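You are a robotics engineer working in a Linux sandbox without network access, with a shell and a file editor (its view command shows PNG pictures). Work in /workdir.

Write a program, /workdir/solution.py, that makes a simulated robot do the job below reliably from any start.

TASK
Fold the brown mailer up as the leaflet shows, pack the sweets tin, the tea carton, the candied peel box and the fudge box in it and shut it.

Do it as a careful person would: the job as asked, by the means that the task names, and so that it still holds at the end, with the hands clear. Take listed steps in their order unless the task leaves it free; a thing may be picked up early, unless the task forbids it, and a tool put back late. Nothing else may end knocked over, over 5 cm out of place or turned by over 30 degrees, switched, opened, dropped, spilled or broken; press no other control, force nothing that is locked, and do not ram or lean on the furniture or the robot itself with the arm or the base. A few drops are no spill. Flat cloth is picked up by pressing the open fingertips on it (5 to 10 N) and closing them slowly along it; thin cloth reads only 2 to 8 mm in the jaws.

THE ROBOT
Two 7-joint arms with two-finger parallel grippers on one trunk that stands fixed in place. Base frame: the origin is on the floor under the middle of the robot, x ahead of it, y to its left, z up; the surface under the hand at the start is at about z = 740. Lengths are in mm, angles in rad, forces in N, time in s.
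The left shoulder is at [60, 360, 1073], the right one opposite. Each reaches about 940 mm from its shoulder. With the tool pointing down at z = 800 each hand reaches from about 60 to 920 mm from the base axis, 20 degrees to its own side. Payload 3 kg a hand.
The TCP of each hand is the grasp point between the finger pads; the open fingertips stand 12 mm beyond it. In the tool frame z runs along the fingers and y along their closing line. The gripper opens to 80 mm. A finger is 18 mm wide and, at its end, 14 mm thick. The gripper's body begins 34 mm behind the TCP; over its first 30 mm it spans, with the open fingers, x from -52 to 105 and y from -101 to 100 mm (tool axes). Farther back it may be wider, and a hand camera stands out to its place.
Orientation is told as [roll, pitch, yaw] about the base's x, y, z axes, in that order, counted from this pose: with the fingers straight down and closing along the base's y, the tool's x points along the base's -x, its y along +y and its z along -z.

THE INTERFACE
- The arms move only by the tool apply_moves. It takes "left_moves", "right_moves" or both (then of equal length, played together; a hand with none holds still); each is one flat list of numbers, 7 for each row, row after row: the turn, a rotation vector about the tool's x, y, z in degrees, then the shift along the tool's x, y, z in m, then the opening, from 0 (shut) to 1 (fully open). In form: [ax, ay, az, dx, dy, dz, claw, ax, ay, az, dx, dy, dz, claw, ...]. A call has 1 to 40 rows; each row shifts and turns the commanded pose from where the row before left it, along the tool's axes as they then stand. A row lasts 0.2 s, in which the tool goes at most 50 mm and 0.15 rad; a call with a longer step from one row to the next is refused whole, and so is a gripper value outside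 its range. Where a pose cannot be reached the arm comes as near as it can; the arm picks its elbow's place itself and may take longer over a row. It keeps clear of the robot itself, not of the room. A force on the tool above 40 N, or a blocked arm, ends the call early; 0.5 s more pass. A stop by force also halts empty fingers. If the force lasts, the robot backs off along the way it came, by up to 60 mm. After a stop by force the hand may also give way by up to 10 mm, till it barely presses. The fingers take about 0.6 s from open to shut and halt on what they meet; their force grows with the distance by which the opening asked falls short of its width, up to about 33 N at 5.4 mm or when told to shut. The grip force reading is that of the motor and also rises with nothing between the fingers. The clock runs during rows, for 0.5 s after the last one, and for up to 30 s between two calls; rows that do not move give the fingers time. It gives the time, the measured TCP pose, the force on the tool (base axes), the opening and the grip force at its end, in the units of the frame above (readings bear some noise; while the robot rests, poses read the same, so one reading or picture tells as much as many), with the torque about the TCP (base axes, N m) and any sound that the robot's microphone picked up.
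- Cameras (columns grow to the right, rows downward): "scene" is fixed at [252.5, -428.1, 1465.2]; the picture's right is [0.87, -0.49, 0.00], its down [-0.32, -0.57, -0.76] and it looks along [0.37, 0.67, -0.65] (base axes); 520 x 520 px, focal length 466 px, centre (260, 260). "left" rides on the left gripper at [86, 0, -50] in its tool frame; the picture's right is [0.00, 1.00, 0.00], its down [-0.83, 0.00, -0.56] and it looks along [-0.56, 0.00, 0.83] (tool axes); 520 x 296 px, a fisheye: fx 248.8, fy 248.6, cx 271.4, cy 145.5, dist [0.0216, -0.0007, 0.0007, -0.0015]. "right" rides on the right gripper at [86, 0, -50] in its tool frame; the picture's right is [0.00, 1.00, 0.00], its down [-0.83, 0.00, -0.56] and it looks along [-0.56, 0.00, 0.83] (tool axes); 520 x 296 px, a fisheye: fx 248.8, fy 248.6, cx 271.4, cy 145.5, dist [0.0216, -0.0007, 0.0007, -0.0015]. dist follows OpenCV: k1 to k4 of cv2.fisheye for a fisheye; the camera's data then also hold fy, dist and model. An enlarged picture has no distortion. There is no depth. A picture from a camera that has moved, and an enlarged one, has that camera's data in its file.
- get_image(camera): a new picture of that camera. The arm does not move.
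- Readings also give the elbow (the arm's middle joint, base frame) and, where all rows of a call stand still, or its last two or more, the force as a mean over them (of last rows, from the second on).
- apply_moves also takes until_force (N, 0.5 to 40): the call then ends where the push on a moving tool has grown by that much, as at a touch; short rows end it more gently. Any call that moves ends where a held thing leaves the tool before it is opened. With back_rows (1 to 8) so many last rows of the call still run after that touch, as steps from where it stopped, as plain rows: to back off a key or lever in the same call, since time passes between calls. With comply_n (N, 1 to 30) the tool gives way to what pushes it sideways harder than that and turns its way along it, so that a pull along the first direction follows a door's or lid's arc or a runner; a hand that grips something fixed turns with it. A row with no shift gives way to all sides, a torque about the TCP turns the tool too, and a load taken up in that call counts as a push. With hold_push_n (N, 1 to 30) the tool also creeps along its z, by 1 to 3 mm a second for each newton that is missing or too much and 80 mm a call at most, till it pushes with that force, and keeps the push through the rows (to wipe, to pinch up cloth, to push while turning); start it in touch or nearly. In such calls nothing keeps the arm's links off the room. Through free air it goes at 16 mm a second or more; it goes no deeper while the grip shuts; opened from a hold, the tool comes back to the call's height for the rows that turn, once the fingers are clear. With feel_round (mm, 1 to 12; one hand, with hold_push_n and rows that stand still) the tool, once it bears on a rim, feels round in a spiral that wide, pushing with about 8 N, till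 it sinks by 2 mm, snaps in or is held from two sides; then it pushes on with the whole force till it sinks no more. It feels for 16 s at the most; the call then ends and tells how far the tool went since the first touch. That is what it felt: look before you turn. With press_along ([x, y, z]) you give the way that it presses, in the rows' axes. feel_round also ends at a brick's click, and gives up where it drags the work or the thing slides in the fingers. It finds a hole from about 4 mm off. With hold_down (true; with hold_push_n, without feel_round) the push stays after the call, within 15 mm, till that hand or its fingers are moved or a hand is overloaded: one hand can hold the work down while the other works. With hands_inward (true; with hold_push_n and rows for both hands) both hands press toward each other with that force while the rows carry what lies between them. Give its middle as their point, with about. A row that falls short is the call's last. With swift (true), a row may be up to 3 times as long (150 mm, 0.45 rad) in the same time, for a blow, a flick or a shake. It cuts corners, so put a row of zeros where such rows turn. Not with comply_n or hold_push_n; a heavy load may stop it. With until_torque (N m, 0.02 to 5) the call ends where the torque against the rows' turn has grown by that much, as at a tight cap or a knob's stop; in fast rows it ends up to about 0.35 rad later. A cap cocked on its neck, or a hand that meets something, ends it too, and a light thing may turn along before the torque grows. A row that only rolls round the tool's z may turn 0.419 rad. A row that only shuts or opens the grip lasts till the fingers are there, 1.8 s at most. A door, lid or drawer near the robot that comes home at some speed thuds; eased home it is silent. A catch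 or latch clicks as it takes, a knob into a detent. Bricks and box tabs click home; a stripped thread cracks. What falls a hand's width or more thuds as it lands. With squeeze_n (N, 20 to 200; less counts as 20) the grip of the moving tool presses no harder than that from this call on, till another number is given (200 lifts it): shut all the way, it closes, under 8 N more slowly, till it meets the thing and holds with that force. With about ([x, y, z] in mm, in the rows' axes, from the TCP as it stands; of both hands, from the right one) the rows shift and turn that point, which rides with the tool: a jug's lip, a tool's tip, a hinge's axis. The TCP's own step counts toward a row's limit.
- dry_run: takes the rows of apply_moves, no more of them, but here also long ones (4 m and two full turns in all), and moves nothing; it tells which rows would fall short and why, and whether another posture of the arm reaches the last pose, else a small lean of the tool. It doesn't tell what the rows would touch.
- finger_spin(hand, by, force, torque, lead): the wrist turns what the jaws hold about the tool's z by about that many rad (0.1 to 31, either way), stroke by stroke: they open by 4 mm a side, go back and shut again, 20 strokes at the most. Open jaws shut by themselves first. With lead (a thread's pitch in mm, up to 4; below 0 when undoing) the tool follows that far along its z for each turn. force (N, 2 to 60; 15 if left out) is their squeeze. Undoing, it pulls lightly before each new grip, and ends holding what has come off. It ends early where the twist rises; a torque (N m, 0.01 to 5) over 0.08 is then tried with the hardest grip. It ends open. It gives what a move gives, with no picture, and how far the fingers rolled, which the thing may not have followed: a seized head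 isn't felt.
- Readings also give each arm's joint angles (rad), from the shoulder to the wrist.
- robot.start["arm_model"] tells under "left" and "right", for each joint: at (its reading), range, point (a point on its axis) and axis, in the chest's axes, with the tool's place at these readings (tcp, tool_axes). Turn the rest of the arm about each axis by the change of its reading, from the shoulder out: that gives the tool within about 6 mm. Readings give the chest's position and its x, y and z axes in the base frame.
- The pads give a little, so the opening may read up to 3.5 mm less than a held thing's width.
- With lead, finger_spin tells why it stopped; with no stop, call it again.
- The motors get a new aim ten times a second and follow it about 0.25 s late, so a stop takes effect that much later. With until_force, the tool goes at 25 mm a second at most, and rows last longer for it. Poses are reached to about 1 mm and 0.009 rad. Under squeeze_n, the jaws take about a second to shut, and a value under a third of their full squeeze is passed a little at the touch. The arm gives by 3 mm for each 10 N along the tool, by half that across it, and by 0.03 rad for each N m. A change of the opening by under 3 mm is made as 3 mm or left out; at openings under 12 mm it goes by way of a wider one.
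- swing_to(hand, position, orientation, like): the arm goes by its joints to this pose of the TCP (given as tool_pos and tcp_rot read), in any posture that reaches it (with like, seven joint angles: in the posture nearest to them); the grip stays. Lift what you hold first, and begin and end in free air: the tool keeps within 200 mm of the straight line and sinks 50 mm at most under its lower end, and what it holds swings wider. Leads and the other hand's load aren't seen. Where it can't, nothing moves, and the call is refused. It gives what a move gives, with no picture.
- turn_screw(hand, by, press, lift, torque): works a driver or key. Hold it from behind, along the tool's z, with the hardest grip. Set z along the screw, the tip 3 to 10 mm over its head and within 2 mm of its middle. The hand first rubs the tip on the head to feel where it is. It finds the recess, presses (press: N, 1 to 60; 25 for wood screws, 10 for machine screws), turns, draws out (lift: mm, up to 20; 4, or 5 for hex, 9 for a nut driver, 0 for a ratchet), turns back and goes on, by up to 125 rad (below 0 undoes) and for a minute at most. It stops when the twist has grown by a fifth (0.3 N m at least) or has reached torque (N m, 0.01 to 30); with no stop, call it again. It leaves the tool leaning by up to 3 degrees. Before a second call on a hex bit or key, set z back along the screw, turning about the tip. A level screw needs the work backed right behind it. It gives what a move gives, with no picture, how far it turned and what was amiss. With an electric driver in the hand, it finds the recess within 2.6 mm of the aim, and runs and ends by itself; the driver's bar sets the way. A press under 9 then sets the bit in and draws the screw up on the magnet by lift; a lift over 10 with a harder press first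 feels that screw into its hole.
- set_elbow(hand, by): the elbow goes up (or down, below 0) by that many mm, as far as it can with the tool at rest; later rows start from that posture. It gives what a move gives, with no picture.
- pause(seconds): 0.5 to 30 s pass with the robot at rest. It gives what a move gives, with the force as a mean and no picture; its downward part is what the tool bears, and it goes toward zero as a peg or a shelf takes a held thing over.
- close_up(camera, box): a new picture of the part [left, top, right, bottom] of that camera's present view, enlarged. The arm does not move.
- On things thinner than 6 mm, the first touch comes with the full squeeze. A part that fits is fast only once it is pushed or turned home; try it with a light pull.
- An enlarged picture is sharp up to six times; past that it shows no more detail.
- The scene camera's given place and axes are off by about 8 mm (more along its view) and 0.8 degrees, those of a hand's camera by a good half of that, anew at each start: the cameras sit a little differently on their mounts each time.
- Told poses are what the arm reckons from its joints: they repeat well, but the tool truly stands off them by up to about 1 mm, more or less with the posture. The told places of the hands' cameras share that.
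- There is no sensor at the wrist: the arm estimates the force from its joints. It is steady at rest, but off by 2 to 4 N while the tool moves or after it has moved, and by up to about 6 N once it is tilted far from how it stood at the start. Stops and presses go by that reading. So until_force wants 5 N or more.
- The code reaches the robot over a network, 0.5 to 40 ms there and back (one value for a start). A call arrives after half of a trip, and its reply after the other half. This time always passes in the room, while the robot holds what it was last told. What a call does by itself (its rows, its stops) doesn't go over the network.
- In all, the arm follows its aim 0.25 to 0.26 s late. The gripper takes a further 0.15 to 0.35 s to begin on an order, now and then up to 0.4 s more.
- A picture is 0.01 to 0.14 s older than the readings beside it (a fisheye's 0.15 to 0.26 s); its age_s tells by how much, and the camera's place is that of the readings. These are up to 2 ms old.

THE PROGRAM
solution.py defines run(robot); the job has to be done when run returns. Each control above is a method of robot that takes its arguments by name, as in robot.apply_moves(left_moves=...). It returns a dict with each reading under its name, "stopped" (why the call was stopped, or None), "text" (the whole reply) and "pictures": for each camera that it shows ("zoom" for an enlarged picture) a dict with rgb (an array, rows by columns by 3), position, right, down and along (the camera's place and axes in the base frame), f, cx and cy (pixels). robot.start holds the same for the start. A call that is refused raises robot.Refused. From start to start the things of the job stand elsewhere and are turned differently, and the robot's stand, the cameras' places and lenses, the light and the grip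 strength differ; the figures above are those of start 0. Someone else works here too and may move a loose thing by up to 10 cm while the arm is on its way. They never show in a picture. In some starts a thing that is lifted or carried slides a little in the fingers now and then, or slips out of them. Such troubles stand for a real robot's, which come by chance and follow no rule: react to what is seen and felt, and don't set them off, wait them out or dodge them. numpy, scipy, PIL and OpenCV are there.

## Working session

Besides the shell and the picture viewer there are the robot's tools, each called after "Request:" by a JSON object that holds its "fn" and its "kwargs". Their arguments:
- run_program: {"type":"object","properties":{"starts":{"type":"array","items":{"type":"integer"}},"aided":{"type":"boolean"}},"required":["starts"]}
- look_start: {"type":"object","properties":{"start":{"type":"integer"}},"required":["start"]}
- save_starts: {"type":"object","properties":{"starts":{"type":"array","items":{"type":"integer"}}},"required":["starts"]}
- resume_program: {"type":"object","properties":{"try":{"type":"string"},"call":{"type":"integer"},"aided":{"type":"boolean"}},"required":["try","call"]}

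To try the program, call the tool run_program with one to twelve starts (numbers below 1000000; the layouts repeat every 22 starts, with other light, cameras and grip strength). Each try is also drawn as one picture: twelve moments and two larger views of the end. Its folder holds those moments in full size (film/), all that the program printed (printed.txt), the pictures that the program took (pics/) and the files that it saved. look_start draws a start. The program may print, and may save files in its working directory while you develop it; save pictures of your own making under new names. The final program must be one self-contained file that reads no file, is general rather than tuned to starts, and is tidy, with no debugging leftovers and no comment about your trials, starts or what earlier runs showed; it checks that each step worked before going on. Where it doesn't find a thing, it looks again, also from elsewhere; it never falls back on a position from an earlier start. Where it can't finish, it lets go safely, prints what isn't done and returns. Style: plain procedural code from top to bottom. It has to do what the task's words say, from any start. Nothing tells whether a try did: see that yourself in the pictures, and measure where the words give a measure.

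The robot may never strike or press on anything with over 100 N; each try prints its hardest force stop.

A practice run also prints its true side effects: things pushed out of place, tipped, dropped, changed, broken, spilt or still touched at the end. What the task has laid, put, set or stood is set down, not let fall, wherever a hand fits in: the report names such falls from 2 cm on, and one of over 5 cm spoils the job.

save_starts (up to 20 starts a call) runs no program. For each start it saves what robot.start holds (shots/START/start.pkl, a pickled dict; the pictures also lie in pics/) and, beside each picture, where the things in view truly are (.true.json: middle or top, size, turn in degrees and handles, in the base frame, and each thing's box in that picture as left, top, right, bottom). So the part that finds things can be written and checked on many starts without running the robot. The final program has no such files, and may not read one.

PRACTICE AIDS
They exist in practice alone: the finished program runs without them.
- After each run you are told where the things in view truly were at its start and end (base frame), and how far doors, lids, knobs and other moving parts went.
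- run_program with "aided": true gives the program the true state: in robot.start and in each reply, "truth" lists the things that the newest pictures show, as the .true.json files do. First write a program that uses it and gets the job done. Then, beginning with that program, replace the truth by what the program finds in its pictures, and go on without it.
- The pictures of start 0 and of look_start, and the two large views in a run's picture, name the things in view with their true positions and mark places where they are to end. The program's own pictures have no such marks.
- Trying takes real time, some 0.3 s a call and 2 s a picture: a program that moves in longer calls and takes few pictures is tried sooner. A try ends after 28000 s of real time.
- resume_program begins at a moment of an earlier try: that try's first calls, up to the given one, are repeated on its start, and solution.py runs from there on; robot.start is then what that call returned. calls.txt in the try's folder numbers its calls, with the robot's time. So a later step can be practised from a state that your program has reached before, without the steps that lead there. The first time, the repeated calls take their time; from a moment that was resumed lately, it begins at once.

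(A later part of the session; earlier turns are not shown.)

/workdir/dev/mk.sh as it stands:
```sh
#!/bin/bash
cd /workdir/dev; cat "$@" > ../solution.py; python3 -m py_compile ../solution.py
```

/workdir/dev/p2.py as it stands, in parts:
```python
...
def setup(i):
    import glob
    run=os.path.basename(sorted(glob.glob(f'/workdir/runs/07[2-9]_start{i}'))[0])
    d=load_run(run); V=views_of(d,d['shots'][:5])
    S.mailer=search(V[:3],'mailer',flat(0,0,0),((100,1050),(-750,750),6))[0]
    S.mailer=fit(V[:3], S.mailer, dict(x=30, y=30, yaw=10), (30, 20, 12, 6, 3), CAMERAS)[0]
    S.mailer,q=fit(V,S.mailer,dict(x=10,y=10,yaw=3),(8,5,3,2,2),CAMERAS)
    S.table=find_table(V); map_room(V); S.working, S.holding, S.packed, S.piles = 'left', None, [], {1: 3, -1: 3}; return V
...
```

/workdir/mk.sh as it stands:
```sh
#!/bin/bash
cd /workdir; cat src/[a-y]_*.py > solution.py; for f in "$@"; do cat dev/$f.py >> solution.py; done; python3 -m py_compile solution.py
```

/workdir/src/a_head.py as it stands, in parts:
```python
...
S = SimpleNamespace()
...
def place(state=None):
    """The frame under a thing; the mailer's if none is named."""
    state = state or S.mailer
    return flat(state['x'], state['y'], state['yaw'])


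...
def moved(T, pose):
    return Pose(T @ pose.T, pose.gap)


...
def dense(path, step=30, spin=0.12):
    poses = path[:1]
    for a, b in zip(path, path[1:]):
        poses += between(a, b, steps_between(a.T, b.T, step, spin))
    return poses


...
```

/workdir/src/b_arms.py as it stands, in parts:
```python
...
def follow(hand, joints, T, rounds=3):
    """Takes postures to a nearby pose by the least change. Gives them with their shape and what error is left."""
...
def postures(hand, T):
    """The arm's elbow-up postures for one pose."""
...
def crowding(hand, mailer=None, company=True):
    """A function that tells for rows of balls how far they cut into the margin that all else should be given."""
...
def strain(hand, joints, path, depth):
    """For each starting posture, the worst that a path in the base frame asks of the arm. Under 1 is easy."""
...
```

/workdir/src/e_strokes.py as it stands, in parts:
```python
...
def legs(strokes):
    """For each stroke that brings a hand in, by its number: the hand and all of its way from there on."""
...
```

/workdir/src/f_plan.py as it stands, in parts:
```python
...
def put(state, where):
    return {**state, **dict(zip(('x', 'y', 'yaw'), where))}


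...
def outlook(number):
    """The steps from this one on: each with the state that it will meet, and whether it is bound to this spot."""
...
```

```bash
cd /workdir && cat src/h_pack.py src/c_see.py
```

```text
# ---------------------------------------------------------------- packing

def grasp(item, yaw, z=0, gap=0, lean=16):
    """The hand at one of the goods, or so far above. At yaw 0 and 180 it holds it by its width."""
    return moved(within(place(item)) @ frame(rz(90 + yaw), (0, 0, z)), tips(0, 0, 10, 0, lean, 0, gap))


def clearance(path):
    """A cost for a hand that comes close to other things or to the mailer on its path."""
    path = dense(path, 40, 0.3)
    middles, radii = zip(*(hand_balls(pose.T[:3, :3], pose.T[:3, 3], pose.gap) for pose in path))
    card = cKDTree(seen_from(place(), surface(S.mailer))).query(np.array(middles))[0]
    return brushing(spot(S.mailer), path) + (np.maximum(0, radii[0] + 22 - card).max() / 8) ** 2


def carrying(item):
    """The easiest way to take one of the goods low over the table to the box: its cost, hand, yaw and path."""
    gap, options = GOODS[item['name']][0][1] + 22, []
    for yaw in (0, 180):
        down, up = [grasp(item, yaw, z, gap) for z in (90, 0)], grasp(item, yaw, 36, gap)
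        ways = []
        for (x, y), swerve in product(((-190, -15), (190, -15), (0, -170)), (0, 70, 140)):
            entry = tips(x, y, 46, 0, 16, 0, gap)
            middle = between(up, entry, 2)[0]
            way = [up, shifted(middle, *swerve * unit((middle.T[:3, 3] - (0, 60, 0)) * (1, 1, 0))), entry]
            length = sum(np.linalg.norm((a.T - b.T)[:3, 3]) for a, b in zip(way, way[1:]))
            ways.append((clearance(down + way) + length / 400, way))
        cost, way = min(ways, key=lambda option: option[0])
        onward = [over_slot(side, 85, gap) for side in (1, -1)]
        options += [(cost + ease(hand, down + way + onward), hand, yaw, way) for hand in HANDS]
    return min(options, key=lambda option: option[0])


def setting_aside(item, target, yaw, lean):
    """Poses to straddle one of the goods, and to carry it to the target. By its length, one finger goes first."""
    length, width, _ = GOODS[item['name']][0]
    at = within(place(item)) @ frame(rz(90 + yaw), (0, 0, 0))

    def pad(x, z, roll):
        tilt = frame(np.eye(3), (length / 2 + x - 40, 0, z)) @ pivot((40, 0, 10), ry(roll))
        return moved(at @ tilt, tips(0, 0, 10, 0, lean, 0, 80))

    if yaw % 180:
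        down = [pad(7, 90, 13), pad(7, 0, 13), pad(-2, 0, 13), pad(-0.5, 0, 0), grasp(item, yaw, 0, 80, lean)]
    else:
        down = [grasp(item, yaw, z, width + 22, lean) for z in (90, 0)]
    return down, [grasp(state, yaw, z, 0, lean) for state, z in ((item, 30), (target, 30), (target, 1))]


def fetching(item):
    """The easiest way to bring one of the goods to where it can be taken for the box: cost, hand, yaw, lean, target."""
    spots = spot(item) + np.mgrid[-280:281:35, -280:281:35, -60:61:30].reshape(3, -1).T
    middles = at_spots(spots, [(0, 0, 0)])[:, 0]
    room = np.minimum(room_gap(middles), cKDTree(surface(S.mailer)[:, :2]).query(middles[:, :2])[0] - 50)
    room = np.minimum(room, seen_from(S.table, middles)[:, 0])
    paths = [[tips(0, 0, 10, yaw, 16, 0, 68)] for yaw in (90, -90)]
    rough = np.linalg.norm((spots - spot(item)) / (200, 200, 120), axis=1) + (np.maximum(0, 75 - room) / 8) ** 2
    rough += np.min([brushing(spots, path) + stretching(spots, hand, path) for path in paths for hand in HANDS], 0)
    targets = []
    for _ in range(8):
        i = np.argmin(rough)
        targets.append((rough[i] + carrying(put(item, spots[i]))[0], put(item, spots[i])))
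        rough[np.linalg.norm((spots - spots[i]) / (60, 60, 40), axis=1) < 1] = np.inf
        if targets[-1][0] < 2.5:
            break
    later, target = min(targets, key=lambda option: option[0])
    best = (np.inf,)
    for lean, yaw in product((16, 30, 42), (0, 180, 90, -90)):
        path = sum(setting_aside(item, target, yaw, lean), [])
        cost = later + clearance(path) + lean / 30 + 0.5 * bool(yaw % 180)
        for hand in HANDS:
            if cost < best[0]:
                best = min(best, (cost + ease(hand, path), hand, yaw, lean, target), key=lambda option: option[0])
    return best


def without(name, plan):
    """Plans for one of the goods, with only the others as things to keep clear of."""
    item = S.goods.pop(name)
    map_goods()
    result = plan(item)
    S.goods[name] = item
    map_goods()
    return result


def sight(hand, name, hover):
    """Looks at one of the goods from close above. Gives it as it lies now, if that is near where it was."""
    before = S.goods[name]
    stage(hand, hover)
    wait(0.5)
    if not find_goods([take(hand)], name, 130):
        del S.goods[name]
        raise Trouble('it is not where it was')
    item = S.goods[name]
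    item['yaw'] = before['yaw'] + wrap(item['yaw'] - before['yaw'], 180)
    if np.linalg.norm((spot(item) - spot(before)) / (20, 20, 12)) > 1:
        raise Trouble('it does not lie as it did')
    return item


def pick_up(hand, down, size):
    if move({hand: [opened(down[0], down[0].gap), backed(down[1], 25)]}, 25, touch=9) or move({hand: down[1:]}, 5, 0.05, 9):
        raise Trouble('a finger has met something')
    if abs(grip(hand) + 1.5 - size) > 4:
        raise Trouble('the fingers have missed it')
    S.holding = hand


def set_down(hand, path):
    """Lowers what the hand holds along a path until it rests, lets go and rises."""
    move({hand: path}, 2, touch=6)
    grip(hand, min(80, S.reply[f'{hand}_opening'] + 6.5))
    S.holding = None
    move({hand: [backed(here(hand), 85)]}, 25)


def bring_nearer(name, hand, yaw, lean, target):
    down, onward = setting_aside(S.goods[name], target, yaw, lean)
    down, onward = setting_aside(sight(hand, name, down + onward), target, yaw, lean)
    pick_up(hand, down, GOODS[name][0][0 if yaw % 180 else 1])
    move({hand: [*onward[:2], shifted(onward[2], z=6)]}, 25)
    S.goods[name] = target
    set_down(hand, onward[2:])


def held_offset(hand, name, view):
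    """How far along its length what the hand holds sits off the middle of the fingers."""
    level = measured(hand) @ np.linalg.inv(tips(0, 0, 10, 0, 16).T)
    state = dict(name=name, x=level[0, 3], y=level[1, 3], z=level[2, 3] - TABLE, yaw=heading(level) + 90)
    found, share = fit([view], state, dict(x=10, y=10, z=2), (25, 14, 8, 4, 2))
    return (place(found)[:3, 3] - level[:3, 3]) @ level[:3, 1] if share > 0.4 else 0


def put_in(name, hand, yaw, way):
    """Takes one of the goods to the box and sets it down in the half that is less full."""
    width = GOODS[name][0][1]
    side = min(S.piles, key=S.piles.get)
    down = [grasp(S.goods[name], yaw, z, width + 22) for z in (90, 0)]
    item = sight(hand, name, down + way + [over_slot(side, 85, width)])
    pick_up(hand, [grasp(item, yaw, z, width + 22) for z in (90, 0)], width)
    move({hand: [grasp(item, yaw, 36), *(opened(pose, 0) for pose in way[1:])]}, 35)
    entry = way[-1].T[:3, 3] * (1, 1, 0)
    for _ in range(3):
        wait(0.5)
        views = [take(camera) for camera in HANDS]
        locate(views, [S.mailer])
        offset = held_offset(hand, name, views[HANDS.index(hand)])
        if abs(S.reply[f'{hand}_opening'] + 1.5 - width) > 4 or abs(offset) > 22:
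            raise Trouble('it has slipped in the fingers')
        high, near, low = (shifted(over_slot(side, z), y=-offset) for z in (85, S.piles[side] + 13, S.piles[side] + 1))
        outside = tips(*entry[:2] * 0.8, 92, 0, 16)
        move({hand: [outside, high]}, 35)
        if not move({hand: [near]}, 5, touch=7) or here(hand).T[2, 3] < 66:
            set_down(hand, [low])
            S.piles[side] += 20
            del S.goods[name]
            return move({hand: [opened(outside, S.gap[hand])]}, 35)
        move({hand: [high, outside, opened(way[-1], 0)]}, 30)
    raise Trouble('it does not go into the box')


def in_box(name, views):
    """Tells whether the pictures show the colour of one of the goods inside the box."""
    inside = table_grid(place(), (-64, 65), (-36, 45), 4, 30)
    return max(from_above([view], [likeness(view, name) > 0.6], inside)[0].mean() for view in views) > 0.06


def look_for(name):
    """Looks for one of the goods in the box and all over the table, from more places until it is found."""
    views = look_at_mailer()
    locate(views, [S.mailer])
    if in_box(name, views):
        S.piles[min(S.piles, key=S.piles.get)] += 20
        return S.packed.append(name)
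    for x, y in ((-330, 0), (330, 0), (-330, 230), (330, 230), (0, -150)):
        hand = 'right' if x > 0 else 'left'
        look_from(hand, tips(x, y - 130, 300, 0, -15, gap=80))
        wait(0.5)
        views.append(take(hand))
        if find_goods(views, name):
            return


def pack():
    """Packs the goods, always the one that is easiest to take."""
    for _ in range(20):
        left = [name for name in GOODS if name not in S.packed]
        if not left:
            return
        name = next((name for name in left if name not in S.goods), None)
        try:
            if name:
                look_for(name)
                continue
            plans = {name: without(name, carrying) for name in left}
            name = min(left, key=lambda name: plans[name][0])
            cost, hand, *way = plans[name]
            other = without(name, fetching) if cost > 4 else (np.inf,)
            hand = other[1] if other[0] + 1 < cost else hand
            look_from(OTHER[hand], lookout(OTHER[hand]))
            if other[0] + 1 < cost:
                bring_nearer(name, *other[1:])
            else:
                put_in(name, hand, *way)
                S.packed.append(name)
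        except Trouble as trouble:
            print(f'While packing the {name}: {trouble}.')
            if S.holding:
                S.goods.pop(name, None)
            back_off()
    raise Trouble('not all of the goods are packed')

# ---------------------------------------------------------------- pictures

def make_view(camera, picture):
    """A picture with its colours split into hue, set right for the camera's cast, and brightness."""
    log = np.log(picture['rgb'].astype(np.float32) + 8)
    hue = cv2.GaussianBlur(log[..., (0, 2)] - log[..., 1:2], (0, 0), 0.6)
    light = log.mean(2)
    if camera not in S.cast:
        S.cast[camera] = np.median(hue[(np.abs(hue).max(2) < 0.22) & (light > 4.1)], 0) - TABLE_HUE / 4
    usable = cv2.erode((light > 2.7).astype(np.float32), np.ones((3, 3)))
    if camera in HANDS:
        for u, v, reach in ((picture['cx'] + k * (18 + 1.2 * S.gap[camera]), 243, 40) for k in (-1, 1)):
            cv2.circle(usable, (int(u), v), reach, 0, -1)
        usable[245:] = 0
    view = SimpleNamespace(camera=camera, picture=picture, hue=(hue - S.cast[camera]).astype(np.float32),
                           light=light, usable=usable, likeness={},
                           axes=np.array([picture[k] for k in ('right', 'down', 'along')]).T)
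    for hand in set(HANDS) - {camera}:
        middles, radii = arm_now(hand)
        ahead = seen_from(eye(view), middles)
        sizes = 1.15 * picture['f'] * radii / np.maximum(ahead[:, 2], radii)
        for pixel, size, depth in zip(project(view, middles), sizes, ahead[:, 2]):
            if depth > 60:
                cv2.circle(usable, (int(pixel[0]), int(pixel[1])), int(size), 0, -1)
    return view


def take(camera, points=None):
    """A new view; the scene camera's is enlarged to the given points."""
    if points is None:
        return make_view(camera, S.robot.get_image(camera=camera)['pictures'][camera])
    pixels = project(S.scene, points)
    size = S.scene.light.shape[::-1]
    half = min(np.ptp(pixels, axis=0).max() / 2 + 15, min(size) / 2)
    middle = np.clip((pixels.min(0) + pixels.max(0)) / 2, half, np.array(size) - half)
    box = [int(v) for v in (*(middle - half), *(middle + half))]
    return make_view(camera, S.robot.close_up(camera=camera, box=box)['pictures']['zoom'])


def likeness(view, name):
    """How much each pixel has the colour of the card or of one of the goods, from 0 to 1."""
    if name not in view.likeness:
        line = (GOODS[name][1] if name in GOODS else CARD_HUE) - TABLE_HUE
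        size = np.linalg.norm(line)
        along = (view.hue - TABLE_HUE) @ line / size ** 2
        across = np.abs((view.hue - TABLE_HUE) @ (line[1], -line[0])) / size ** 2
        if name in GOODS:
            like = np.clip(along / 0.6, 0, 1) * np.clip(3 - 8 * across / (np.abs(along) + 0.2), 0, 1)
        else:
            like = np.clip(np.minimum(along, 6 - 2.5 * along), 0, 1) * np.clip(3 - 6 * across, 0, 1)
        view.likeness[name] = like.astype(np.float32)
    return view.likeness[name]


def eye(view, mounts=None):
    """The camera's frame, with the error of its mount taken out."""
    error = (mounts or S.mounts)[view.camera]
    T = frame(view.axes, view.picture['position'])
    return T @ frame(rx(error[3]) @ ry(error[4]) @ rz(error[5]), error[:3])


def project(view, points, mounts=None):
    picture = view.picture
    p = seen_from(eye(view, mounts), points)
    radius = np.hypot(p[..., 0], p[..., 1]) + 1e-9
    angle = np.arctan2(radius, p[..., 2])
    if picture.get('model') == 'fisheye':
        bent = np.minimum(angle, 1.5)
        bent = bent * (1 + sum(k * bent ** (2 * i + 2) for i, k in enumerate(picture['dist'])))
    else:
        bent = np.tan(np.minimum(angle, 1.5))
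    focal = np.array([picture['f'], picture.get('fy', picture['f'])])
    return p[..., :2] * (bent / radius)[..., None] * focal + (picture['cx'] - 0.5, picture['cy'] - 0.5)


def sample(image, pixels):
    return cv2.remap(image, np.atleast_3d(pixels).reshape(len(pixels), -1, 2).astype(np.float32), None,
                     cv2.INTER_LINEAR)


def first_hit(frames, origin, rays):
    """For each ray, how far it goes till it meets one of the pieces."""
    nearest = np.full(len(rays), 9999.0)
    for name, T in frames.items():
        piece = SLABS[name]
        start, ways = seen_from(T, origin), rays @ T[:3, :3]
        far = (piece.half - start[2]) / np.where(np.abs(ways[:, 2]) < 1e-6, 1e-6, ways[:, 2])
        inside = ((start[:2] + far[:, None] * ways[:, :2]) @ piece.normals.T < piece.limits + 0.5).all(1)
        nearest = np.where(inside & (far > 0), np.minimum(nearest, far), nearest)
    return nearest


def rim(view, state):
    """The edges of a thing as a view would show them: points, outward ways, and which lie against the room."""
    frames = pieces(state)
    origin = eye(view)[:3, 3]
    names, local, points, ways = [], [], [], []
    for name, T in frames.items():
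        piece = SLABS[name]
        start = seen_from(T, origin)
        way = unit(np.cross(piece.tangents, piece.points - start))
        way *= np.sign(np.cross(piece.tangents, (0, 0, 1))[:, None] @ way[..., None] + 1e-9)[:, 0]
        edge = piece.points + np.sign(way) * (0, 0, piece.half)
        names += [name] * len(edge)
        local.append(edge)
        points.append(carry(T, edge))
        ways.append(way @ T[:3, :3].T)
    names, local, points, ways = np.array(names), np.vstack(local), np.vstack(points), np.vstack(ways)
    depth = np.linalg.norm(points - origin, axis=1)
    pixels = project(view, points)
    across = project(view, points + ways) - pixels
    scale = np.linalg.norm(across, axis=1)
    ahead, beside, beyond = (first_hit(frames, origin, unit(points + out * ways - origin)) for out in (0, 2, 4))
    free = beyond > 9000
    shown = (ahead > depth - 6) & (free | (2 * beside - beyond > depth + 12)) & (scale > 0.05)
    shown &= sample(view.usable, pixels)[:, 0] > 0.9
    return SimpleNamespace(names=names[shown], local=local[shown], pixels=pixels[shown], scale=scale[shown],
                           across=unit(across[shown]), free=free[shown])


def measure(view, state, reach):
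    """Where the picture has a thing's edges, searched within reach of where the state puts them.

    Against the room an edge is told by the colour, and against the thing itself by the brightness.
    """
    edges = rim(view, state)
    if not len(edges.pixels):
        return None
    span = np.maximum(reach * edges.scale, 2)[:, None]
    offsets = np.arange(-int(span.max()) - 4, int(span.max()) + 5)
    along = edges.pixels[:, None] + offsets[:, None] * edges.across[:, None]
    like = sample(likeness(view, state['name']), along)
    fade, shade = (ndimage.correlate1d(profile, np.array([1, 1, 1, 0, -1, -1, -1]) / 3, mode='nearest')
                   for profile in (like, sample(view.light, along)))
    drop = np.where(edges.free[:, None], fade, np.minimum(2.5 * np.abs(shade), 0.6) * (np.abs(fade) < 0.4) * like)
    drop *= ndimage.minimum_filter1d(sample(view.usable, along), 7) > 0.9
    best = np.argmax(drop * np.exp(-0.5 * (offsets / span) ** 2) * (np.abs(offsets) <= span), 1)
    for _ in range(3):
        best = np.clip(best, 1, len(offsets) - 2)
        a, b, c = around = np.array([drop[np.arange(len(best)), best + k] for k in (-1, 0, 1)])
        peak, best = best, best + around.argmax(0) - 1
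    shift = offsets[peak] + np.clip(0.5 * (a - c) / np.minimum(a - 2 * b + c, -1e-3), -0.5, 0.5)
    return SimpleNamespace(**vars(edges), view=view, found=edges.pixels + shift[:, None] * edges.across,
                           weight=np.where(b > 0.2, b, 0), near=np.exp(-0.5 * (shift / span[:, 0]) ** 2))


def support(views, state, reach=2.5):
    """How far the pictures bear a state out: edges that are found count for it, missing ones against it."""
    marks = [mark for mark in (measure(view, state, reach) for view in views) if mark]
    return sum((np.minimum(1, 2 * mark.weight) * mark.near - np.where(mark.free, 0.5, 0.3)).sum() for mark in marks)


def misfit(marks, state, mounts):
    """How many pixels each measured edge lies off the model."""
    frames = pieces(state)
    errors = []
    for mark in marks:
        points = np.zeros_like(mark.local)
        for name, T in frames.items():
            points[mark.names == name] = carry(T, mark.local[mark.names == name])
        errors.append(((project(mark.view, points, mounts) - mark.found) * mark.across).sum(1))
    return np.concatenate(errors)


def fit(views, state, spread, reaches=(12, 6, 3, 2), cameras=()):
    """Fits a thing's outline to the pictures. Spread names what is free, and how uncertain it is.

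    The mounts of the given cameras are fitted along with it. Gives the new state, and the share of the
    edges in view that the pictures bear out.
    """
    keys = list(spread)
    sigma = np.concatenate([list(spread.values())] + [[6] * 3 + [0.6] * 3 if camera == 'scene' else
                                                      [3.5] * 3 + [0.4] * 3 for camera in cameras])

    def unpack(x):
        values = x * sigma
        mounts = dict(zip(cameras, values[len(keys):].reshape(-1, 6)))
        return {**state, **{key: state.get(key, 0) + v for key, v in zip(keys, values)}}, {**S.mounts, **mounts}

    x = np.concatenate([np.zeros(len(keys))] + [S.mounts[camera] for camera in cameras]) / sigma
    for reach in reaches:
        now, S.mounts = unpack(x)
        marks = [mark for mark in (measure(view, now, reach) for view in views) if mark]
        if not marks:
            return state, 0
        weight, scale = (np.concatenate([getattr(mark, key) for mark in marks]) for key in ('weight', 'scale'))
        error = misfit(marks, *unpack(x))
        slope = np.array([misfit(marks, *unpack(x + 0.01 * e)) - error for e in np.eye(len(x))]).T / 0.01
        for _ in range(4):
            trust = weight / (1 + (error / np.maximum(0.7, reach * scale / 3)) ** 2) / 9
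            change = -np.linalg.solve(slope.T * trust @ slope + np.eye(len(x)), slope.T @ (trust * error) + x)
            x, error = x + change, error + slope @ change
    now, S.mounts = unpack(x)
    good = (weight > 0) & (np.abs(error) < np.maximum(1.2, 1.5 * scale))
    return now, good.sum() / max(len(good), 20 if state['name'] in GOODS else 150)


def table_grid(T, x_range, y_range, cell, z=0):
    """Points over a part of the table, as rows along the frame's x and columns along its y."""
    x, y = np.meshgrid(np.arange(*x_range, cell), np.arange(*y_range, cell), indexing='ij')
    return carry(T, np.dstack([x, y, np.full(x.shape, z)]))


def from_above(views, images, points):
    """The mean of the views' images at the given points, and how many views show each point."""
    total = count = 0
    for view, image in zip(views, images):
        pixels = project(view, points)
        shown = sample(view.usable, pixels) > 0.9
        total, count = total + shown * sample(image.astype(np.float32), pixels), count + shown
    return total / np.maximum(count, 1), count


def footprint(state, T, x_range, y_range, cell):
    """A mask of what a thing covers, on the grid of table_grid."""
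    mask = np.zeros((len(np.arange(*x_range, cell)), len(np.arange(*y_range, cell))), np.uint8)
    for name, piece in pieces(state).items():
        corners = SLABS[name].corners
        corners = seen_from(T, carry(piece, np.c_[corners, np.zeros(len(corners))]))[:, :2]
        cv2.fillPoly(mask, [np.int32(16 * (corners - (x_range[0], y_range[0]))[:, ::-1] / cell)], 1, shift=4)
    return mask


def search(views, name, T, grid, allowed=None):
    """Where on a grid a thing's outline best matches its colour. Gives its state and the match, 1 at best."""
    half, ring, height, period = (72, 16, 16, 180) if name in GOODS else (330, 30, 3, 360)
    cell = grid[2]
    like, count = from_above(views, [likeness(view, name) ** 2 for view in views], table_grid(T, *grid, height))
    like = np.pad((2 * like - 1) * (count > 0), half // cell).astype(np.float32)
    best = -np.inf
    for yaw in range(0, period, 4):
        state = dict(name=name, x=0, y=0, yaw=yaw)
        mask = footprint(state, flat(0, 0, 0), (-half, half + 1), (-half, half + 1), cell)
        template = 2.0 * mask - cv2.dilate(mask, np.ones((2 * ring // cell + 1,) * 2))
        match = cv2.matchTemplate(like, np.float32(template / np.abs(template).sum()), cv2.TM_CCORR)
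        _, score, _, (j, i) = cv2.minMaxLoc(match, allowed)
        if score > best:
            best = score
            at = T @ frame(rz(yaw), (grid[0][0] + i * cell, grid[1][0] + j * cell, 0))
    return dict(name=name, x=at[0, 3], y=at[1, 3], yaw=heading(at)), best
```

```bash
cd /workdir && cat dev/tail0.py dev/res.py dev/s1.py dev/p2.py dev/p4.py dev/lg.py dev/common.py; ls runs | tail -20
```

```text
# ---- development only
import pickle, time, traceback
np.set_printoptions(precision=1, suppress=True, linewidth=200)
class Spy:
    def __init__(s, robot):
        s.r = robot; s.start = robot.start; s.Refused = robot.Refused; s.truth = {}; s.fresh = {}; s.n = 0; s.shots = []; s.states = {}; s.note(robot.start)
    def note(s, r):
        for t in r.get('truth', []): s.truth[t['name']] = t
    def __getattr__(s, name):
        def call(**kw):
            s.n += 1
            try: r = getattr(s.r, name)(**kw)
            except s.Refused as e: s.n -= 1; print('REFUSED', name, str(e)[:120]); raise
            s.note(r)
            if r.get('stopped') and 'as was asked' not in r['stopped']: print('   STOP', s.n, name, r['stopped'][:90])
            if name in ('get_image', 'close_up'):
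                for t in r.get('truth') or []: s.fresh[t['name']] = t
                s.shots.append(dict(n=s.n, camera=kw['camera'], picture=list(r['pictures'].values())[0], truth=r.get('truth'), reply={k: v for k, v in S.reply.items() if k not in ('pictures', 'text', 'truth')}, gap=dict(S.gap), mailer=dict(getattr(S, 'mailer', {})), tag=getattr(S, 'tag', ''), mounts=dict(S.mounts), goods=dict(getattr(S, 'goods', {}))))
            else: s.fresh = {}
            open('log.txt', 'a').write(f'{s.n} {name} ' + repr({k: v for k, v in r.items() if k not in ('pictures', 'truth', 'text')}) + '\n')
            return r
        return call
def short(st):
    return f"({st['x']:.1f},{st['y']:.1f},{st['yaw']:.1f}) " + ' '.join(f"{''.join(w[0] for w in k.split())}={v:.0f}" for k, v in st.items() if k in PANELS and abs(v) > 2.5)
def off_truth():
    T = S.robot.fresh
    if 'brown mailer' not in T: return ''
    t = T['brown mailer']; d = seen_from(flat(*t['centre'][:2], t['yaw']), place()[:3, 3])
    out = f" | off {d[0]:.1f},{d[1]:.1f},{wrap(S.mailer['yaw'] - t['yaw']):.1f}" + (f" tilt {t['tilt']}" if t['tilt'] else '')
    for k, v in T.items():
        c = k[13:].replace('lid wing', 'wing').replace('tuck flap', 'tuck')
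        if 'now' in v and c in PANELS and abs(v['now'] - S.mailer.get(c, 0)) > 4: out += f" {''.join(w[0] for w in c.split())}!{v['now']:.0f}"
    return out
_move, _locate, _fold, _run, _survey = move, locate, fold, run, survey
def move(paths, step=40, spin=0.14, touch=None):
    r = _move(paths, step, spin, touch)
    for h in paths:
        f = np.linalg.norm(S.reply[f'{h}_force'])
        if f > 27: print(f'   force {h} {f:.0f} at call {S.robot.n}')
    return r
def locate(views, guesses, creases=()):
    q = _locate(views, guesses, creases)
    print(f"[{S.robot.n} t={S.reply['clock']:.0f}] q{q:.2f}", short(S.mailer), f'c{S.clicks}' if S.clicks else '', off_truth()); return q
def survey():
    _survey(); print(f"[{S.robot.n}] survey", short(S.mailer), off_truth(), {k[:3]: tuple(spot(v).round().astype(int).tolist()) for k, v in S.goods.items()})
def fold(number):
    S.tag = STEPS[number].name; print('--', number, 'at call', S.robot.n)
    S.robot.states[S.robot.n] = pickle.dumps((number, {k: v for k, v in vars(S).items() if k not in ('robot', 'reply')}))
    _fold(number)
def run(robot):
    spy = Spy(robot); t0 = time.time()
    try: globals().get('main', _run)(spy)
    except Exception: print(traceback.format_exc())
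    pickle.dump(dict(start=robot.start, shots=spy.shots, truth=spy.truth, states=spy.states), open('shots.pkl', 'wb'))
    print('real', round(time.time() - t0), 'cpu', round(time.process_time()), 'clock', S.reply['clock'])

def restore(robot, run, call):
    number, state = pickle.loads(pickle.load(open(f'/workdir/runs/{run}/shots.pkl', 'rb'))['states'][call])
    begin0 = dict(working='left', holding=None, packed=[], piles={1: 3, -1: 3}, clicks=0)
    vars(S).update(begin0); vars(S).update(state); S.robot = robot; robot.n = call; wait(0.5)
    return number
def ab(name): return ''.join(w[0] for w in name.split())
def st(tag='', cams=CAMERAS, only=None):
    S.robot.fresh = {}
    for c in cams: S.robot.get_image(camera=c)
    T = S.robot.fresh; s = f"[{tag} {S.robot.n}]"
    for h in HANDS:
        M = within(measured(h)); p = M[:3, 3] + 12 * M[:3, 2]
        if p[2] < 235: s += f" {h[0]}{p.round().astype(int)} F{np.round(place()[:3,:3].T @ S.reply[h+'_force']).astype(int)} o{S.reply[h+'_opening']:.1f} |"
    for k, v in T.items():
        c = k[13:].replace('lid wing', 'wing').replace('tuck flap', 'tuck')
        if 'now' in v and c in PANELS and abs(v['now']) > 1.5 and (not only or any(o in c for o in only)): s += f" {ab(c)}={v['now']:.0f}"
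    if 'brown mailer' in T:
        t = T['brown mailer']; d = seen_from(place(), t['centre']); s += f" M({d[0]:.1f},{d[1]:.1f},{wrap(t['yaw'] - S.mailer['yaw']):.1f})" + (f" tilt {t['tilt']}" if t['tilt'] else '')
    print(' '.join(s.split()), S.reply.get('heard') or '')
def play_each(strokes, show=None, **k):
    ways = legs(strokes)
    for i, stroke in enumerate(strokes):
        try:
            if not stroke.step: stage(*ways[i], True)
            elif stroke.till_click and S.clicks > 1: continue
            else: perform(stroke)
        except Trouble as t:
            st(f'{i} trouble', **k); raise
        if show is None or i in show: st(i, **k)
def from_truth():
    S.robot.fresh = {}
    for c in CAMERAS: S.robot.get_image(camera=c)
    T = S.robot.fresh; t = T['brown mailer']
    S.mailer = dict(S.mailer, x=t['centre'][0], y=t['centre'][1], yaw=t['yaw'])
    for k, v in T.items():
        c = k[13:].replace('lid wing', 'wing').replace('tuck flap', 'tuck')
        if 'now' in v and c in PANELS: S.mailer[c] = v['now']
    S.aim = {h: measured(h) for h in HANDS}; S.gap = {h: S.reply[h + '_opening'] for h in HANDS}

def main(robot):
    restore(robot, '075_start3', 162); hand = 'left'
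    strokes = side_wall_strokes(hand)
    play_each(strokes, (2, 3, 6, 7, 12, 13, 14, 15, 16, 17, 18, 19, 20, 21))
exec(open('/workdir/dev/common.py').read())
def setup(i):
    import glob
    run=os.path.basename(sorted(glob.glob(f'/workdir/runs/07[2-9]_start{i}'))[0])
    d=load_run(run); V=views_of(d,d['shots'][:5])
    S.mailer=search(V[:3],'mailer',flat(0,0,0),((100,1050),(-750,750),6))[0]
    S.mailer=fit(V[:3], S.mailer, dict(x=30, y=30, yaw=10), (30, 20, 12, 6, 3), CAMERAS)[0]
    S.mailer,q=fit(V,S.mailer,dict(x=10,y=10,yaw=3),(8,5,3,2,2),CAMERAS)
    S.table=find_table(V); map_room(V); S.working, S.holding, S.packed, S.piles = 'left', None, [], {1: 3, -1: 3}; return V
def picture(states):
    im=np.full((*S.free.shape,3),200,np.uint8); im[:75]=120
    for k,c in (('wall',(255,0,0)),('tall',(255,0,255)),('low',(0,0,255)),('goods',(0,160,0))): im[S.layers[k][1]==0]=c
    for st,c in zip(states,[(120,80,30),(255,255,0),(0,255,255),(255,255,255),(0,0,0),(255,128,0),(128,0,255),(0,100,100)]):
        m=footprint(st,S.table,*MAP); im[(m>0)&(cv2.erode(m,np.ones((3,3)))==0)]=c
    return im[40:230,100:]
if __name__=='__main__':
  ims=[]
  for i in map(int,sys.argv[1:]):
    setup(i); sts=[S.mailer]; t0=time.time()
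    p,c=spot_at_edge(); print(i,spot(S.mailer),'edge',p,round(c,1),round(time.time()-t0)); S.mailer=put(S.mailer,p); sts.append(S.mailer)
    for k,step in enumerate(STEPS):
        ah=outlook(k); cost=sum(easiest_way(s,st)[0]+(in_the_way(spot(st),outline(st),8) if k else 0) for s,st,b in ah if b)
        if 0<k<=6 and cost>2.5:
            t0=time.time(); p,c=spot_for(k); S.mailer=put(S.mailer,p); sts.append(S.mailer)
            print(f'   {step.name}: {cost:.1f} -> slide',p,f'{c:.1f} ({time.time()-t0:.0f}s)',f'{easiest_way(step,S.mailer)[0]:.1f}')
        elif cost>1: print(f'   {step.name}: {cost:.1f}')
        if k==6:
            t0=time.time()
            for n in GOODS:
                c=without(n,carrying); print('     ',n,spot(S.goods[n]),round(c[0],1),c[1:3],end=' ')
                if c[0]>4: f=without(n,fetching); print('fetch',round(f[0],1),f[1:4],f[4:] and spot(f[4]),end=' ')
                print(round(time.time()-t0))
        S.mailer=after(step,S.mailer)
    ims.append(cv2.resize(picture(sts),None,fx=1.5,fy=1.5,interpolation=cv2.INTER_NEAREST))
  save(ims,3)
import sys; args=sys.argv[1:]; sys.argv=sys.argv[:1]; __name__='x'
exec(open('/workdir/dev/p2.py').read())
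i=int(args[0]); V=setup(i); s0=dict(S.mailer)
print(spot(S.mailer),'table',S.table[:2,3],heading(S.table),{k:spot(v) for k,v in S.goods.items()})
ah=outlook(0)
def costs(k,w):
    step,st,_=ah[k]; st=put(st,w); out=[]
    for h in step.hands:
        out.append([(hand[0],round(float(brushing(spot(st),p)),1),round(float(ease(hand,p,st,False)),1)) for hand,p in legs(step.strokes(h)).values()])
    return round(float(in_the_way(spot(st),outline(st),12)),1),out
for w in eval(args[1]):
    print(w)
    for k in eval(args[2]): print('  ',k,costs(k,np.array(w,float)))
save([cv2.resize(picture([s0]+[put(ah[2][1],w) for w in eval(args[1])]),None,fx=2.5,fy=2.5,interpolation=cv2.INTER_NEAREST),V[[v.camera for v in V].index('scene')].picture['rgb']],2)
import sys,numpy as np
from numpy import array
np.set_printoptions(precision=0,suppress=True,linewidth=200)
run,a,b=sys.argv[1],int(sys.argv[2]),int(sys.argv[3])
for l in open(f'/workdir/runs/{run}/log.txt'):
    n,name,r=l.split(' ',2)
    if a<=int(n)<=b and name not in('get_image','close_up'):
        r=eval(r,{'array':array,'np':np})
        print(n,name[:5],r['clock'],' | '.join(f"{h[0]} {r[h+'_tool_pos'][0]:.1f} {r[h+'_tool_pos'][1]:.1f} {r[h+'_tool_pos'][2]-740:.1f} F{array(r[h+'_force'])} o{r[h+'_opening']:.1f}" for h in('left','right')),(r['stopped'] or '')[:30],r.get('heard') or '')
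import sys,pickle,json,glob,time,os; sys.path.insert(0,'/workdir/dev')
for f in sorted(glob.glob('/workdir/src/[a-y]_*.py')): exec(compile(open(f).read(),f,'exec'))
from PIL import Image
np.set_printoptions(precision=1,suppress=True,linewidth=200)
def things(i):
    return {t['name']:t for f in glob.glob(f'/workdir/shots/{i}/pics/*.true.json') for t in json.load(open(f))['things']}
def draw(v,state,k=2,im=None):
    if im is None: im=cv2.resize(v.picture['rgb'],None,fx=k,fy=k,interpolation=cv2.INTER_CUBIC); im[cv2.resize(v.usable,None,fx=k,fy=k)<0.5]//=2
    e=rim(v,state)
    for p,f in zip(e.pixels,e.free):
        cv2.circle(im,tuple(np.round((p+0.5)*k-0.5).astype(int).tolist()),1,(255,0,0) if f else (0,0,255),-1)
    return im
def reset(s):
    S.cast={}; S.mounts={c:np.zeros(6) for c in('left','right','scene')}; S.gap={'left':80,'right':80}; S.reply=s; S.layers={}; load_arms(s); S.aim={h:measured(h) for h in HANDS}
def save(ims,n,name='pics/a.png'):
    ims=list(ims); H=max(i.shape[0] for i in ims); W=max(i.shape[1] for i in ims)
    ims=[np.pad(i,((0,H-i.shape[0]),(0,W-i.shape[1]),(0,0))) for i in ims]
    while len(ims)%n: ims.append(np.zeros_like(ims[0]))
    Image.fromarray(np.vstack([np.hstack(ims[i:i+n]) for i in range(0,len(ims),n)])).save('/workdir/'+name)
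def ortho(v,T,xr,yr,cell,z=0):
    p=project(v,table_grid(T,xr,yr,cell,z)); return (cv2.remap(v.picture['rgb'],p.astype('f4'),None,cv2.INTER_LINEAR)*(0.4+0.6*(sample(v.usable,p)>0.9)[...,None])).astype('u1')
def load_run(run):
    d=pickle.load(open(f'/workdir/runs/{run}/shots.pkl','rb')); return d
def views_of(d,shots=None,start=True):
    reset(d['start']); V=[make_view(c,p) for c,p in d['start']['pictures'].items()]; S.scene=[v for v in V if v.camera=='scene'][0]
    if not start: V=[]
    for s in (d['shots'] if shots is None else shots):
        S.reply=s['reply']; S.gap=s['gap']; V.append(make_view(s['camera'],s['picture']))
    return V
def true_state(T,name='brown mailer'):
    t=T[name]; return dict(name=name.replace('brown ',''),x=t['centre'][0],y=t['centre'][1],yaw=t['yaw'])
072_start3
072_start7
073_start1
073_start11
073_start13
073_start7
074_start2
075_start1
075_start11
075_start2
075_start3
076_start3
077_start3
078_start3
079_start3
080_start3
081_start3
082_start3
083_start3
084_start3
```

```bash
cd /workdir && ./mk.sh tail0 && time python3 dev/p2.py 12 2>&1 | tail -20
```

```text
12 [ 553.  -343.6 -137.1] edge [ 485.6 -297.7 -134.5] 0.7 0
   raising the back wall: 221.8 -> slide [ 505.6 -317.7  -86.5] 9.2 (3s) 3.9
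Traceback (most recent call last):
  File "/workdir/dev/p2.py", line 24, in <module>
    t0=time.time(); p,c=spot_for(k); S.mailer=put(S.mailer,p); sts.append(S.mailer)
                        ~~~~~~~~^^^
  File "/workdir/src/f_plan.py", line 138, in spot_for
    return best_spot(spots, 0.5 * awkward(spots) + way + grip_ease, outlook(number), 12)
  File "/workdir/src/f_plan.py", line 111, in best_spot
    raise Trouble('there is no place on the table where the arms can do it')
Trouble: there is no place on the table where the arms can do it
real	0m13.049s
user	0m12.720s
sys	0m0.487s
```

```bash
cd /workdir && python3 dev/p4.py 12 "[(505,-317,-86),(480,-250,-100),(520,-230,-110)]" "[1,2,3,4,5,6,7,8,9,10]"
```

```text
[ 553.  -343.6 -137.1] table [ 334.9 -329.1] -44.5 {'sweets tin': array([700.5, -63.7, -21.6]), 'tea carton': array([766.5,   6.3, -49.6]), 'candied peel box': array([ 862.1, -290.1,   97.6]), 'fudge box': array([ 846.8, -111.4,   31.9])}
(505, -317, -86)
   1 (1.0, [[('l', 0.0, 2.1), ('r', 0.0, 0.0), ('r', 0.0, 0.0), ('l', 0.0, inf)], [('r', 0.0, 0.0), ('l', 0.0, 2.4), ('l', 0.0, 0.0), ('r', 0.0, 0.0)]])
   2 (1.0, [[('r', 0.0, 0.0), ('l', 0.0, 0.0), ('l', 0.0, 0.0)]])
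   3 (1.0, [[('l', 0.0, 0.0), ('r', 0.0, 0.0), ('r', 0.0, 0.3)]])
   4 (1.0, [[('r', 0.0, 0.0), ('l', 0.0, 0.0), ('l', 0.0, 0.0)]])
   5 (1.0, [[('l', 0.0, inf), ('r', 0.0, 0.3), ('r', 0.0, 0.0)]])
   6 (1.0, [[('l', 0.0, 2.3)], [('r', 0.0, 0.1)]])
   7 (1.0, [[('r', 0.0, 0.0), ('l', 0.0, 0.0)]])
   8 (1.0, [[('l', 0.0, inf), ('r', 45.6, 2.3)]])
   9 (1.0, [[('l', 0.0, inf)], [('r', 0.0, 52.5)]])
   10 (1.0, [[('l', 0.0, inf), ('r', 0.0, 0.0)], [('r', 0.0, 0.7), ('l', 0.0, 3.9)]])
(480, -250, -100)
   1 (66.4, [[('l', 0.0, 0.2), ('r', 0.0, 0.2), ('r', 0.0, 0.0), ('l', 0.0, inf)], [('r', 0.0, 0.0), ('l', 0.0, 0.7), ('l', 0.0, 0.0), ('r', 0.0, 0.0)]])
   2 (66.4, [[('r', 0.0, 0.0), ('l', 0.0, 0.0), ('l', 0.0, 0.0)]])
   3 (66.4, [[('l', 0.0, 0.0), ('r', 0.0, 0.0), ('r', 0.0, inf)]])
   4 (66.4, [[('r', 0.0, 0.0), ('l', 0.0, 0.0), ('l', 0.0, 0.0)]])
   5 (66.4, [[('l', 0.0, 11.1), ('r', 0.0, 2.2), ('r', 0.0, 0.2)]])
   6 (66.4, [[('l', 0.0, 0.0)], [('r', 0.0, 0.0)]])
   7 (66.4, [[('r', 0.0, 0.0), ('l', 22.2, 0.0)]])
   8 (66.4, [[('l', 0.0, 0.0), ('r', 0.0, 0.0)]])
   9 (66.4, [[('l', 0.0, 0.0)], [('r', 0.0, 1.9)]])
   10 (66.4, [[('l', 0.0, 0.0), ('r', 0.0, 0.0)], [('r', 0.0, 0.5), ('l', 0.0, 3.8)]])
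(520, -230, -110)
   1 (27.1, [[('l', 0.0, inf), ('r', 0.0, 0.2), ('r', 0.0, 0.0), ('l', 0.0, inf)], [('r', 0.0, 0.0), ('l', 0.0, 153.3), ('l', 0.0, 0.0), ('r', 0.0, 0.0)]])
   2 (27.1, [[('r', 0.0, 0.0), ('l', 0.0, 0.0), ('l', 0.0, 0.0)]])
   3 (27.1, [[('l', 0.0, 0.0), ('r', 0.0, 0.0), ('r', 0.0, 2.3)]])
   4 (27.1, [[('r', 0.0, 0.0), ('l', 0.0, 0.0), ('l', 0.0, 0.0)]])
   5 (27.1, [[('l', 0.0, inf), ('r', 0.0, 0.6), ('r', 0.0, 0.1)]])
   6 (27.1, [[('l', 0.0, 0.0)], [('r', 0.0, 0.0)]])
   7 (27.1, [[('r', 0.0, 0.0), ('l', 68.1, 5.1)]])
   8 (27.1, [[('l', 0.0, 0.3), ('r', 0.0, 0.0)]])
   9 (27.1, [[('l', 0.0, 0.5)], [('r', 0.0, 2.0)]])
   10 (27.1, [[('l', 0.0, 0.7), ('r', 0.0, 0.0)], [('r', 0.0, 0.0), ('l', 0.0, inf)]])
```

View /workdir/pics/a.png

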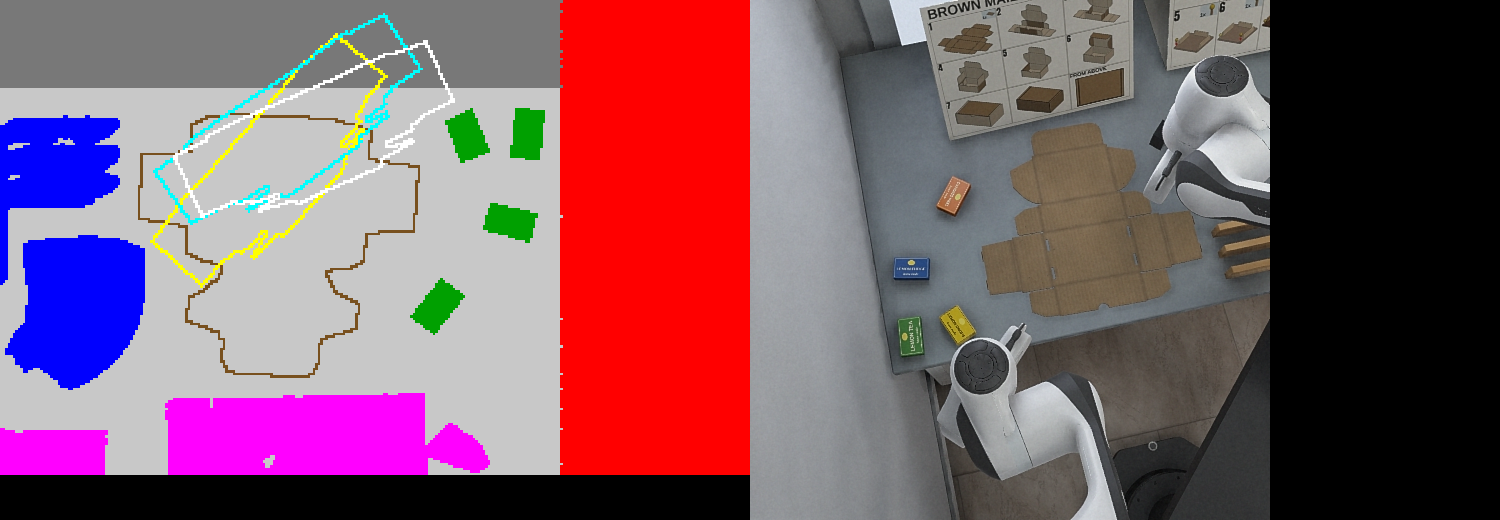

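```bash
cd /workdir && cat > dev/p5.py <<'EOF'
import sys; args=sys.argv[1:]; sys.argv=sys.argv[:1]; __name__='x'
exec(open('/workdir/dev/p2.py').read())
np.set_printoptions(precision=2)
V=setup(12); ah=outlook(0)
print(S.arms['left'].range.T, S.arms['right'].range.T, sep='\n')
rng=np.random.default_rng(0)
def brute(hand,T):
    low,high=S.arms[hand].range.T
    J=rng.uniform(low,high,(600,7))
    for _ in range(40):
        J,sh,e=follow(hand,J,T,1); J=np.clip(J,low+0.02,high-0.02)
    J,sh,e=follow(hand,J,T,1)
    ok=(e<3e-3)&(np.minimum(J-low,high-J)>0).all(1)
    return J[ok],sh.points[ok,3]
for w,k,hi,li in [((505,-317,-86),5,0,0),((505,-317,-86),1,0,3),((480,-250,-100),3,0,2),((520,-230,-110),5,0,0),((520,-230,-110),1,0,0),((505,-317,-86),9,0,0),((520,-230,-110),10,1,1)]:
    step,st,_=ah[k]; st=put(st,w); hand,p=list(legs(step.strokes(step.hands[hi])).values())[li]
    T=place(st)@p[0].T
    J,E=brute(hand,T)
    print(w,k,hand,'tcp',T[:3,3].round(),'z',T[:3,2],'x',T[:3,0],'found',len(postures(hand,T)),'brute',len(J))
    if len(J):
        c=strain(hand,J,dense([moved(place(st),q) for q in p]),crowding(hand,st,False))
        for i in np.argsort(c)[:3]: print('    ',round(c[i],1),J[i],E[i].round())
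EOF
python3 dev/p5.py
```

```text
[[-2.86 -1.73 -2.86  0.1  -2.86 -0.58 -3.65]
 [ 2.86  1.73  2.86  3.04  2.86  3.12  2.08]]
[[-2.86 -1.73 -2.86  0.1  -2.86 -0.58 -3.65]
 [ 2.86  1.73  2.86  3.04  2.86  3.12  2.08]]
(505, -317, -86) 5 left tcp [ 667. -233.  993.] z [-0.1  -0.43 -0.9 ] x [-0.12  0.9  -0.42] found 0 brute 2
     741.3 [ 1.54  1.42 -1.46  1.23  1.61  0.88  2.06] [ 151.   49. 1110.]
     826.4 [-1.64 -1.21  1.99  1.26  1.33  0.63  2.06] [ 158.   59. 1155.]
(505, -317, -86) 1 left tcp [ 805. -266.  856.] z [ 0.  0. -1.] x [-1.   -0.07  0.  ] found 0 brute 0
(480, -250, -100) 3 right tcp [ 336. -351.  848.] z [ 0.2   0.14 -0.97] x [-0.17 -0.97 -0.17] found 0 brute 135
     0.2 [-1.16  0.06  0.83  2.78 -2.42 -0.23  0.73] [ 145. -403. 1385.]
     0.2 [-1.14  0.06  0.81  2.78 -2.4  -0.24  0.71] [ 145. -403. 1385.]
     0.2 [-1.12  0.05  0.79  2.78 -2.39 -0.24  0.69] [ 145. -402. 1385.]
(520, -230, -110) 5 left tcp [ 702. -219.  993.] z [-0.26 -0.35 -0.9 ] x [ 0.25  0.87 -0.42] found 0 brute 3
     588.1 [ 0.47  0.88  0.38  1.28 -2.84  0.54 -1.42] [ 308.  200. 1214.]
     681.5 [ 1.26  1.45 -1.43  0.71  0.87  1.09  2.06] [ 234.   85. 1101.]
     699.4 [ 1.21  1.33 -1.18  0.71  0.69  1.06  2.06] [ 242.   92. 1116.]
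(520, -230, -110) 1 left tcp [ 669. -222.  837.] z [-0.11 -0.29 -0.95] x [ 0.33  0.89 -0.31] found 0 brute 6
     356.5 [ 0.69  1.07  0.09  1.17 -2.84  0.37 -1.39] [ 299.  152. 1153.]
     540.0 [ 1.41  1.62 -1.33  0.94  0.93  0.85  2.06] [ 188.   62. 1038.]
     586.3 [ 1.46  1.55 -1.2   1.1   0.88  0.61  2.06] [ 170.   54. 1050.]
(505, -317, -86) 9 left tcp [ 565. -317. 1028.] z [ 0.01 -0.14 -0.99] x [-0.07  0.99 -0.14] found 0 brute 3
     297.2 [ 1.15  0.75 -0.28  1.37 -2.84  0.46 -0.69] [ 193.  120. 1250.]
     645.3 [ 0.25  1.35  1.4   0.96 -0.77  1.02 -3.63] [ 341.  203. 1127.]
     964.1 [-1.36 -1.7   1.38  1.36  1.99  0.86  2.06] [  73.   35. 1047.]
(520, -230, -110) 10 left tcp [ 674. -143.  900.] z [-0.52 -0.24 -0.82] x [ 0.74  0.35 -0.57] found 0 brute 0
```

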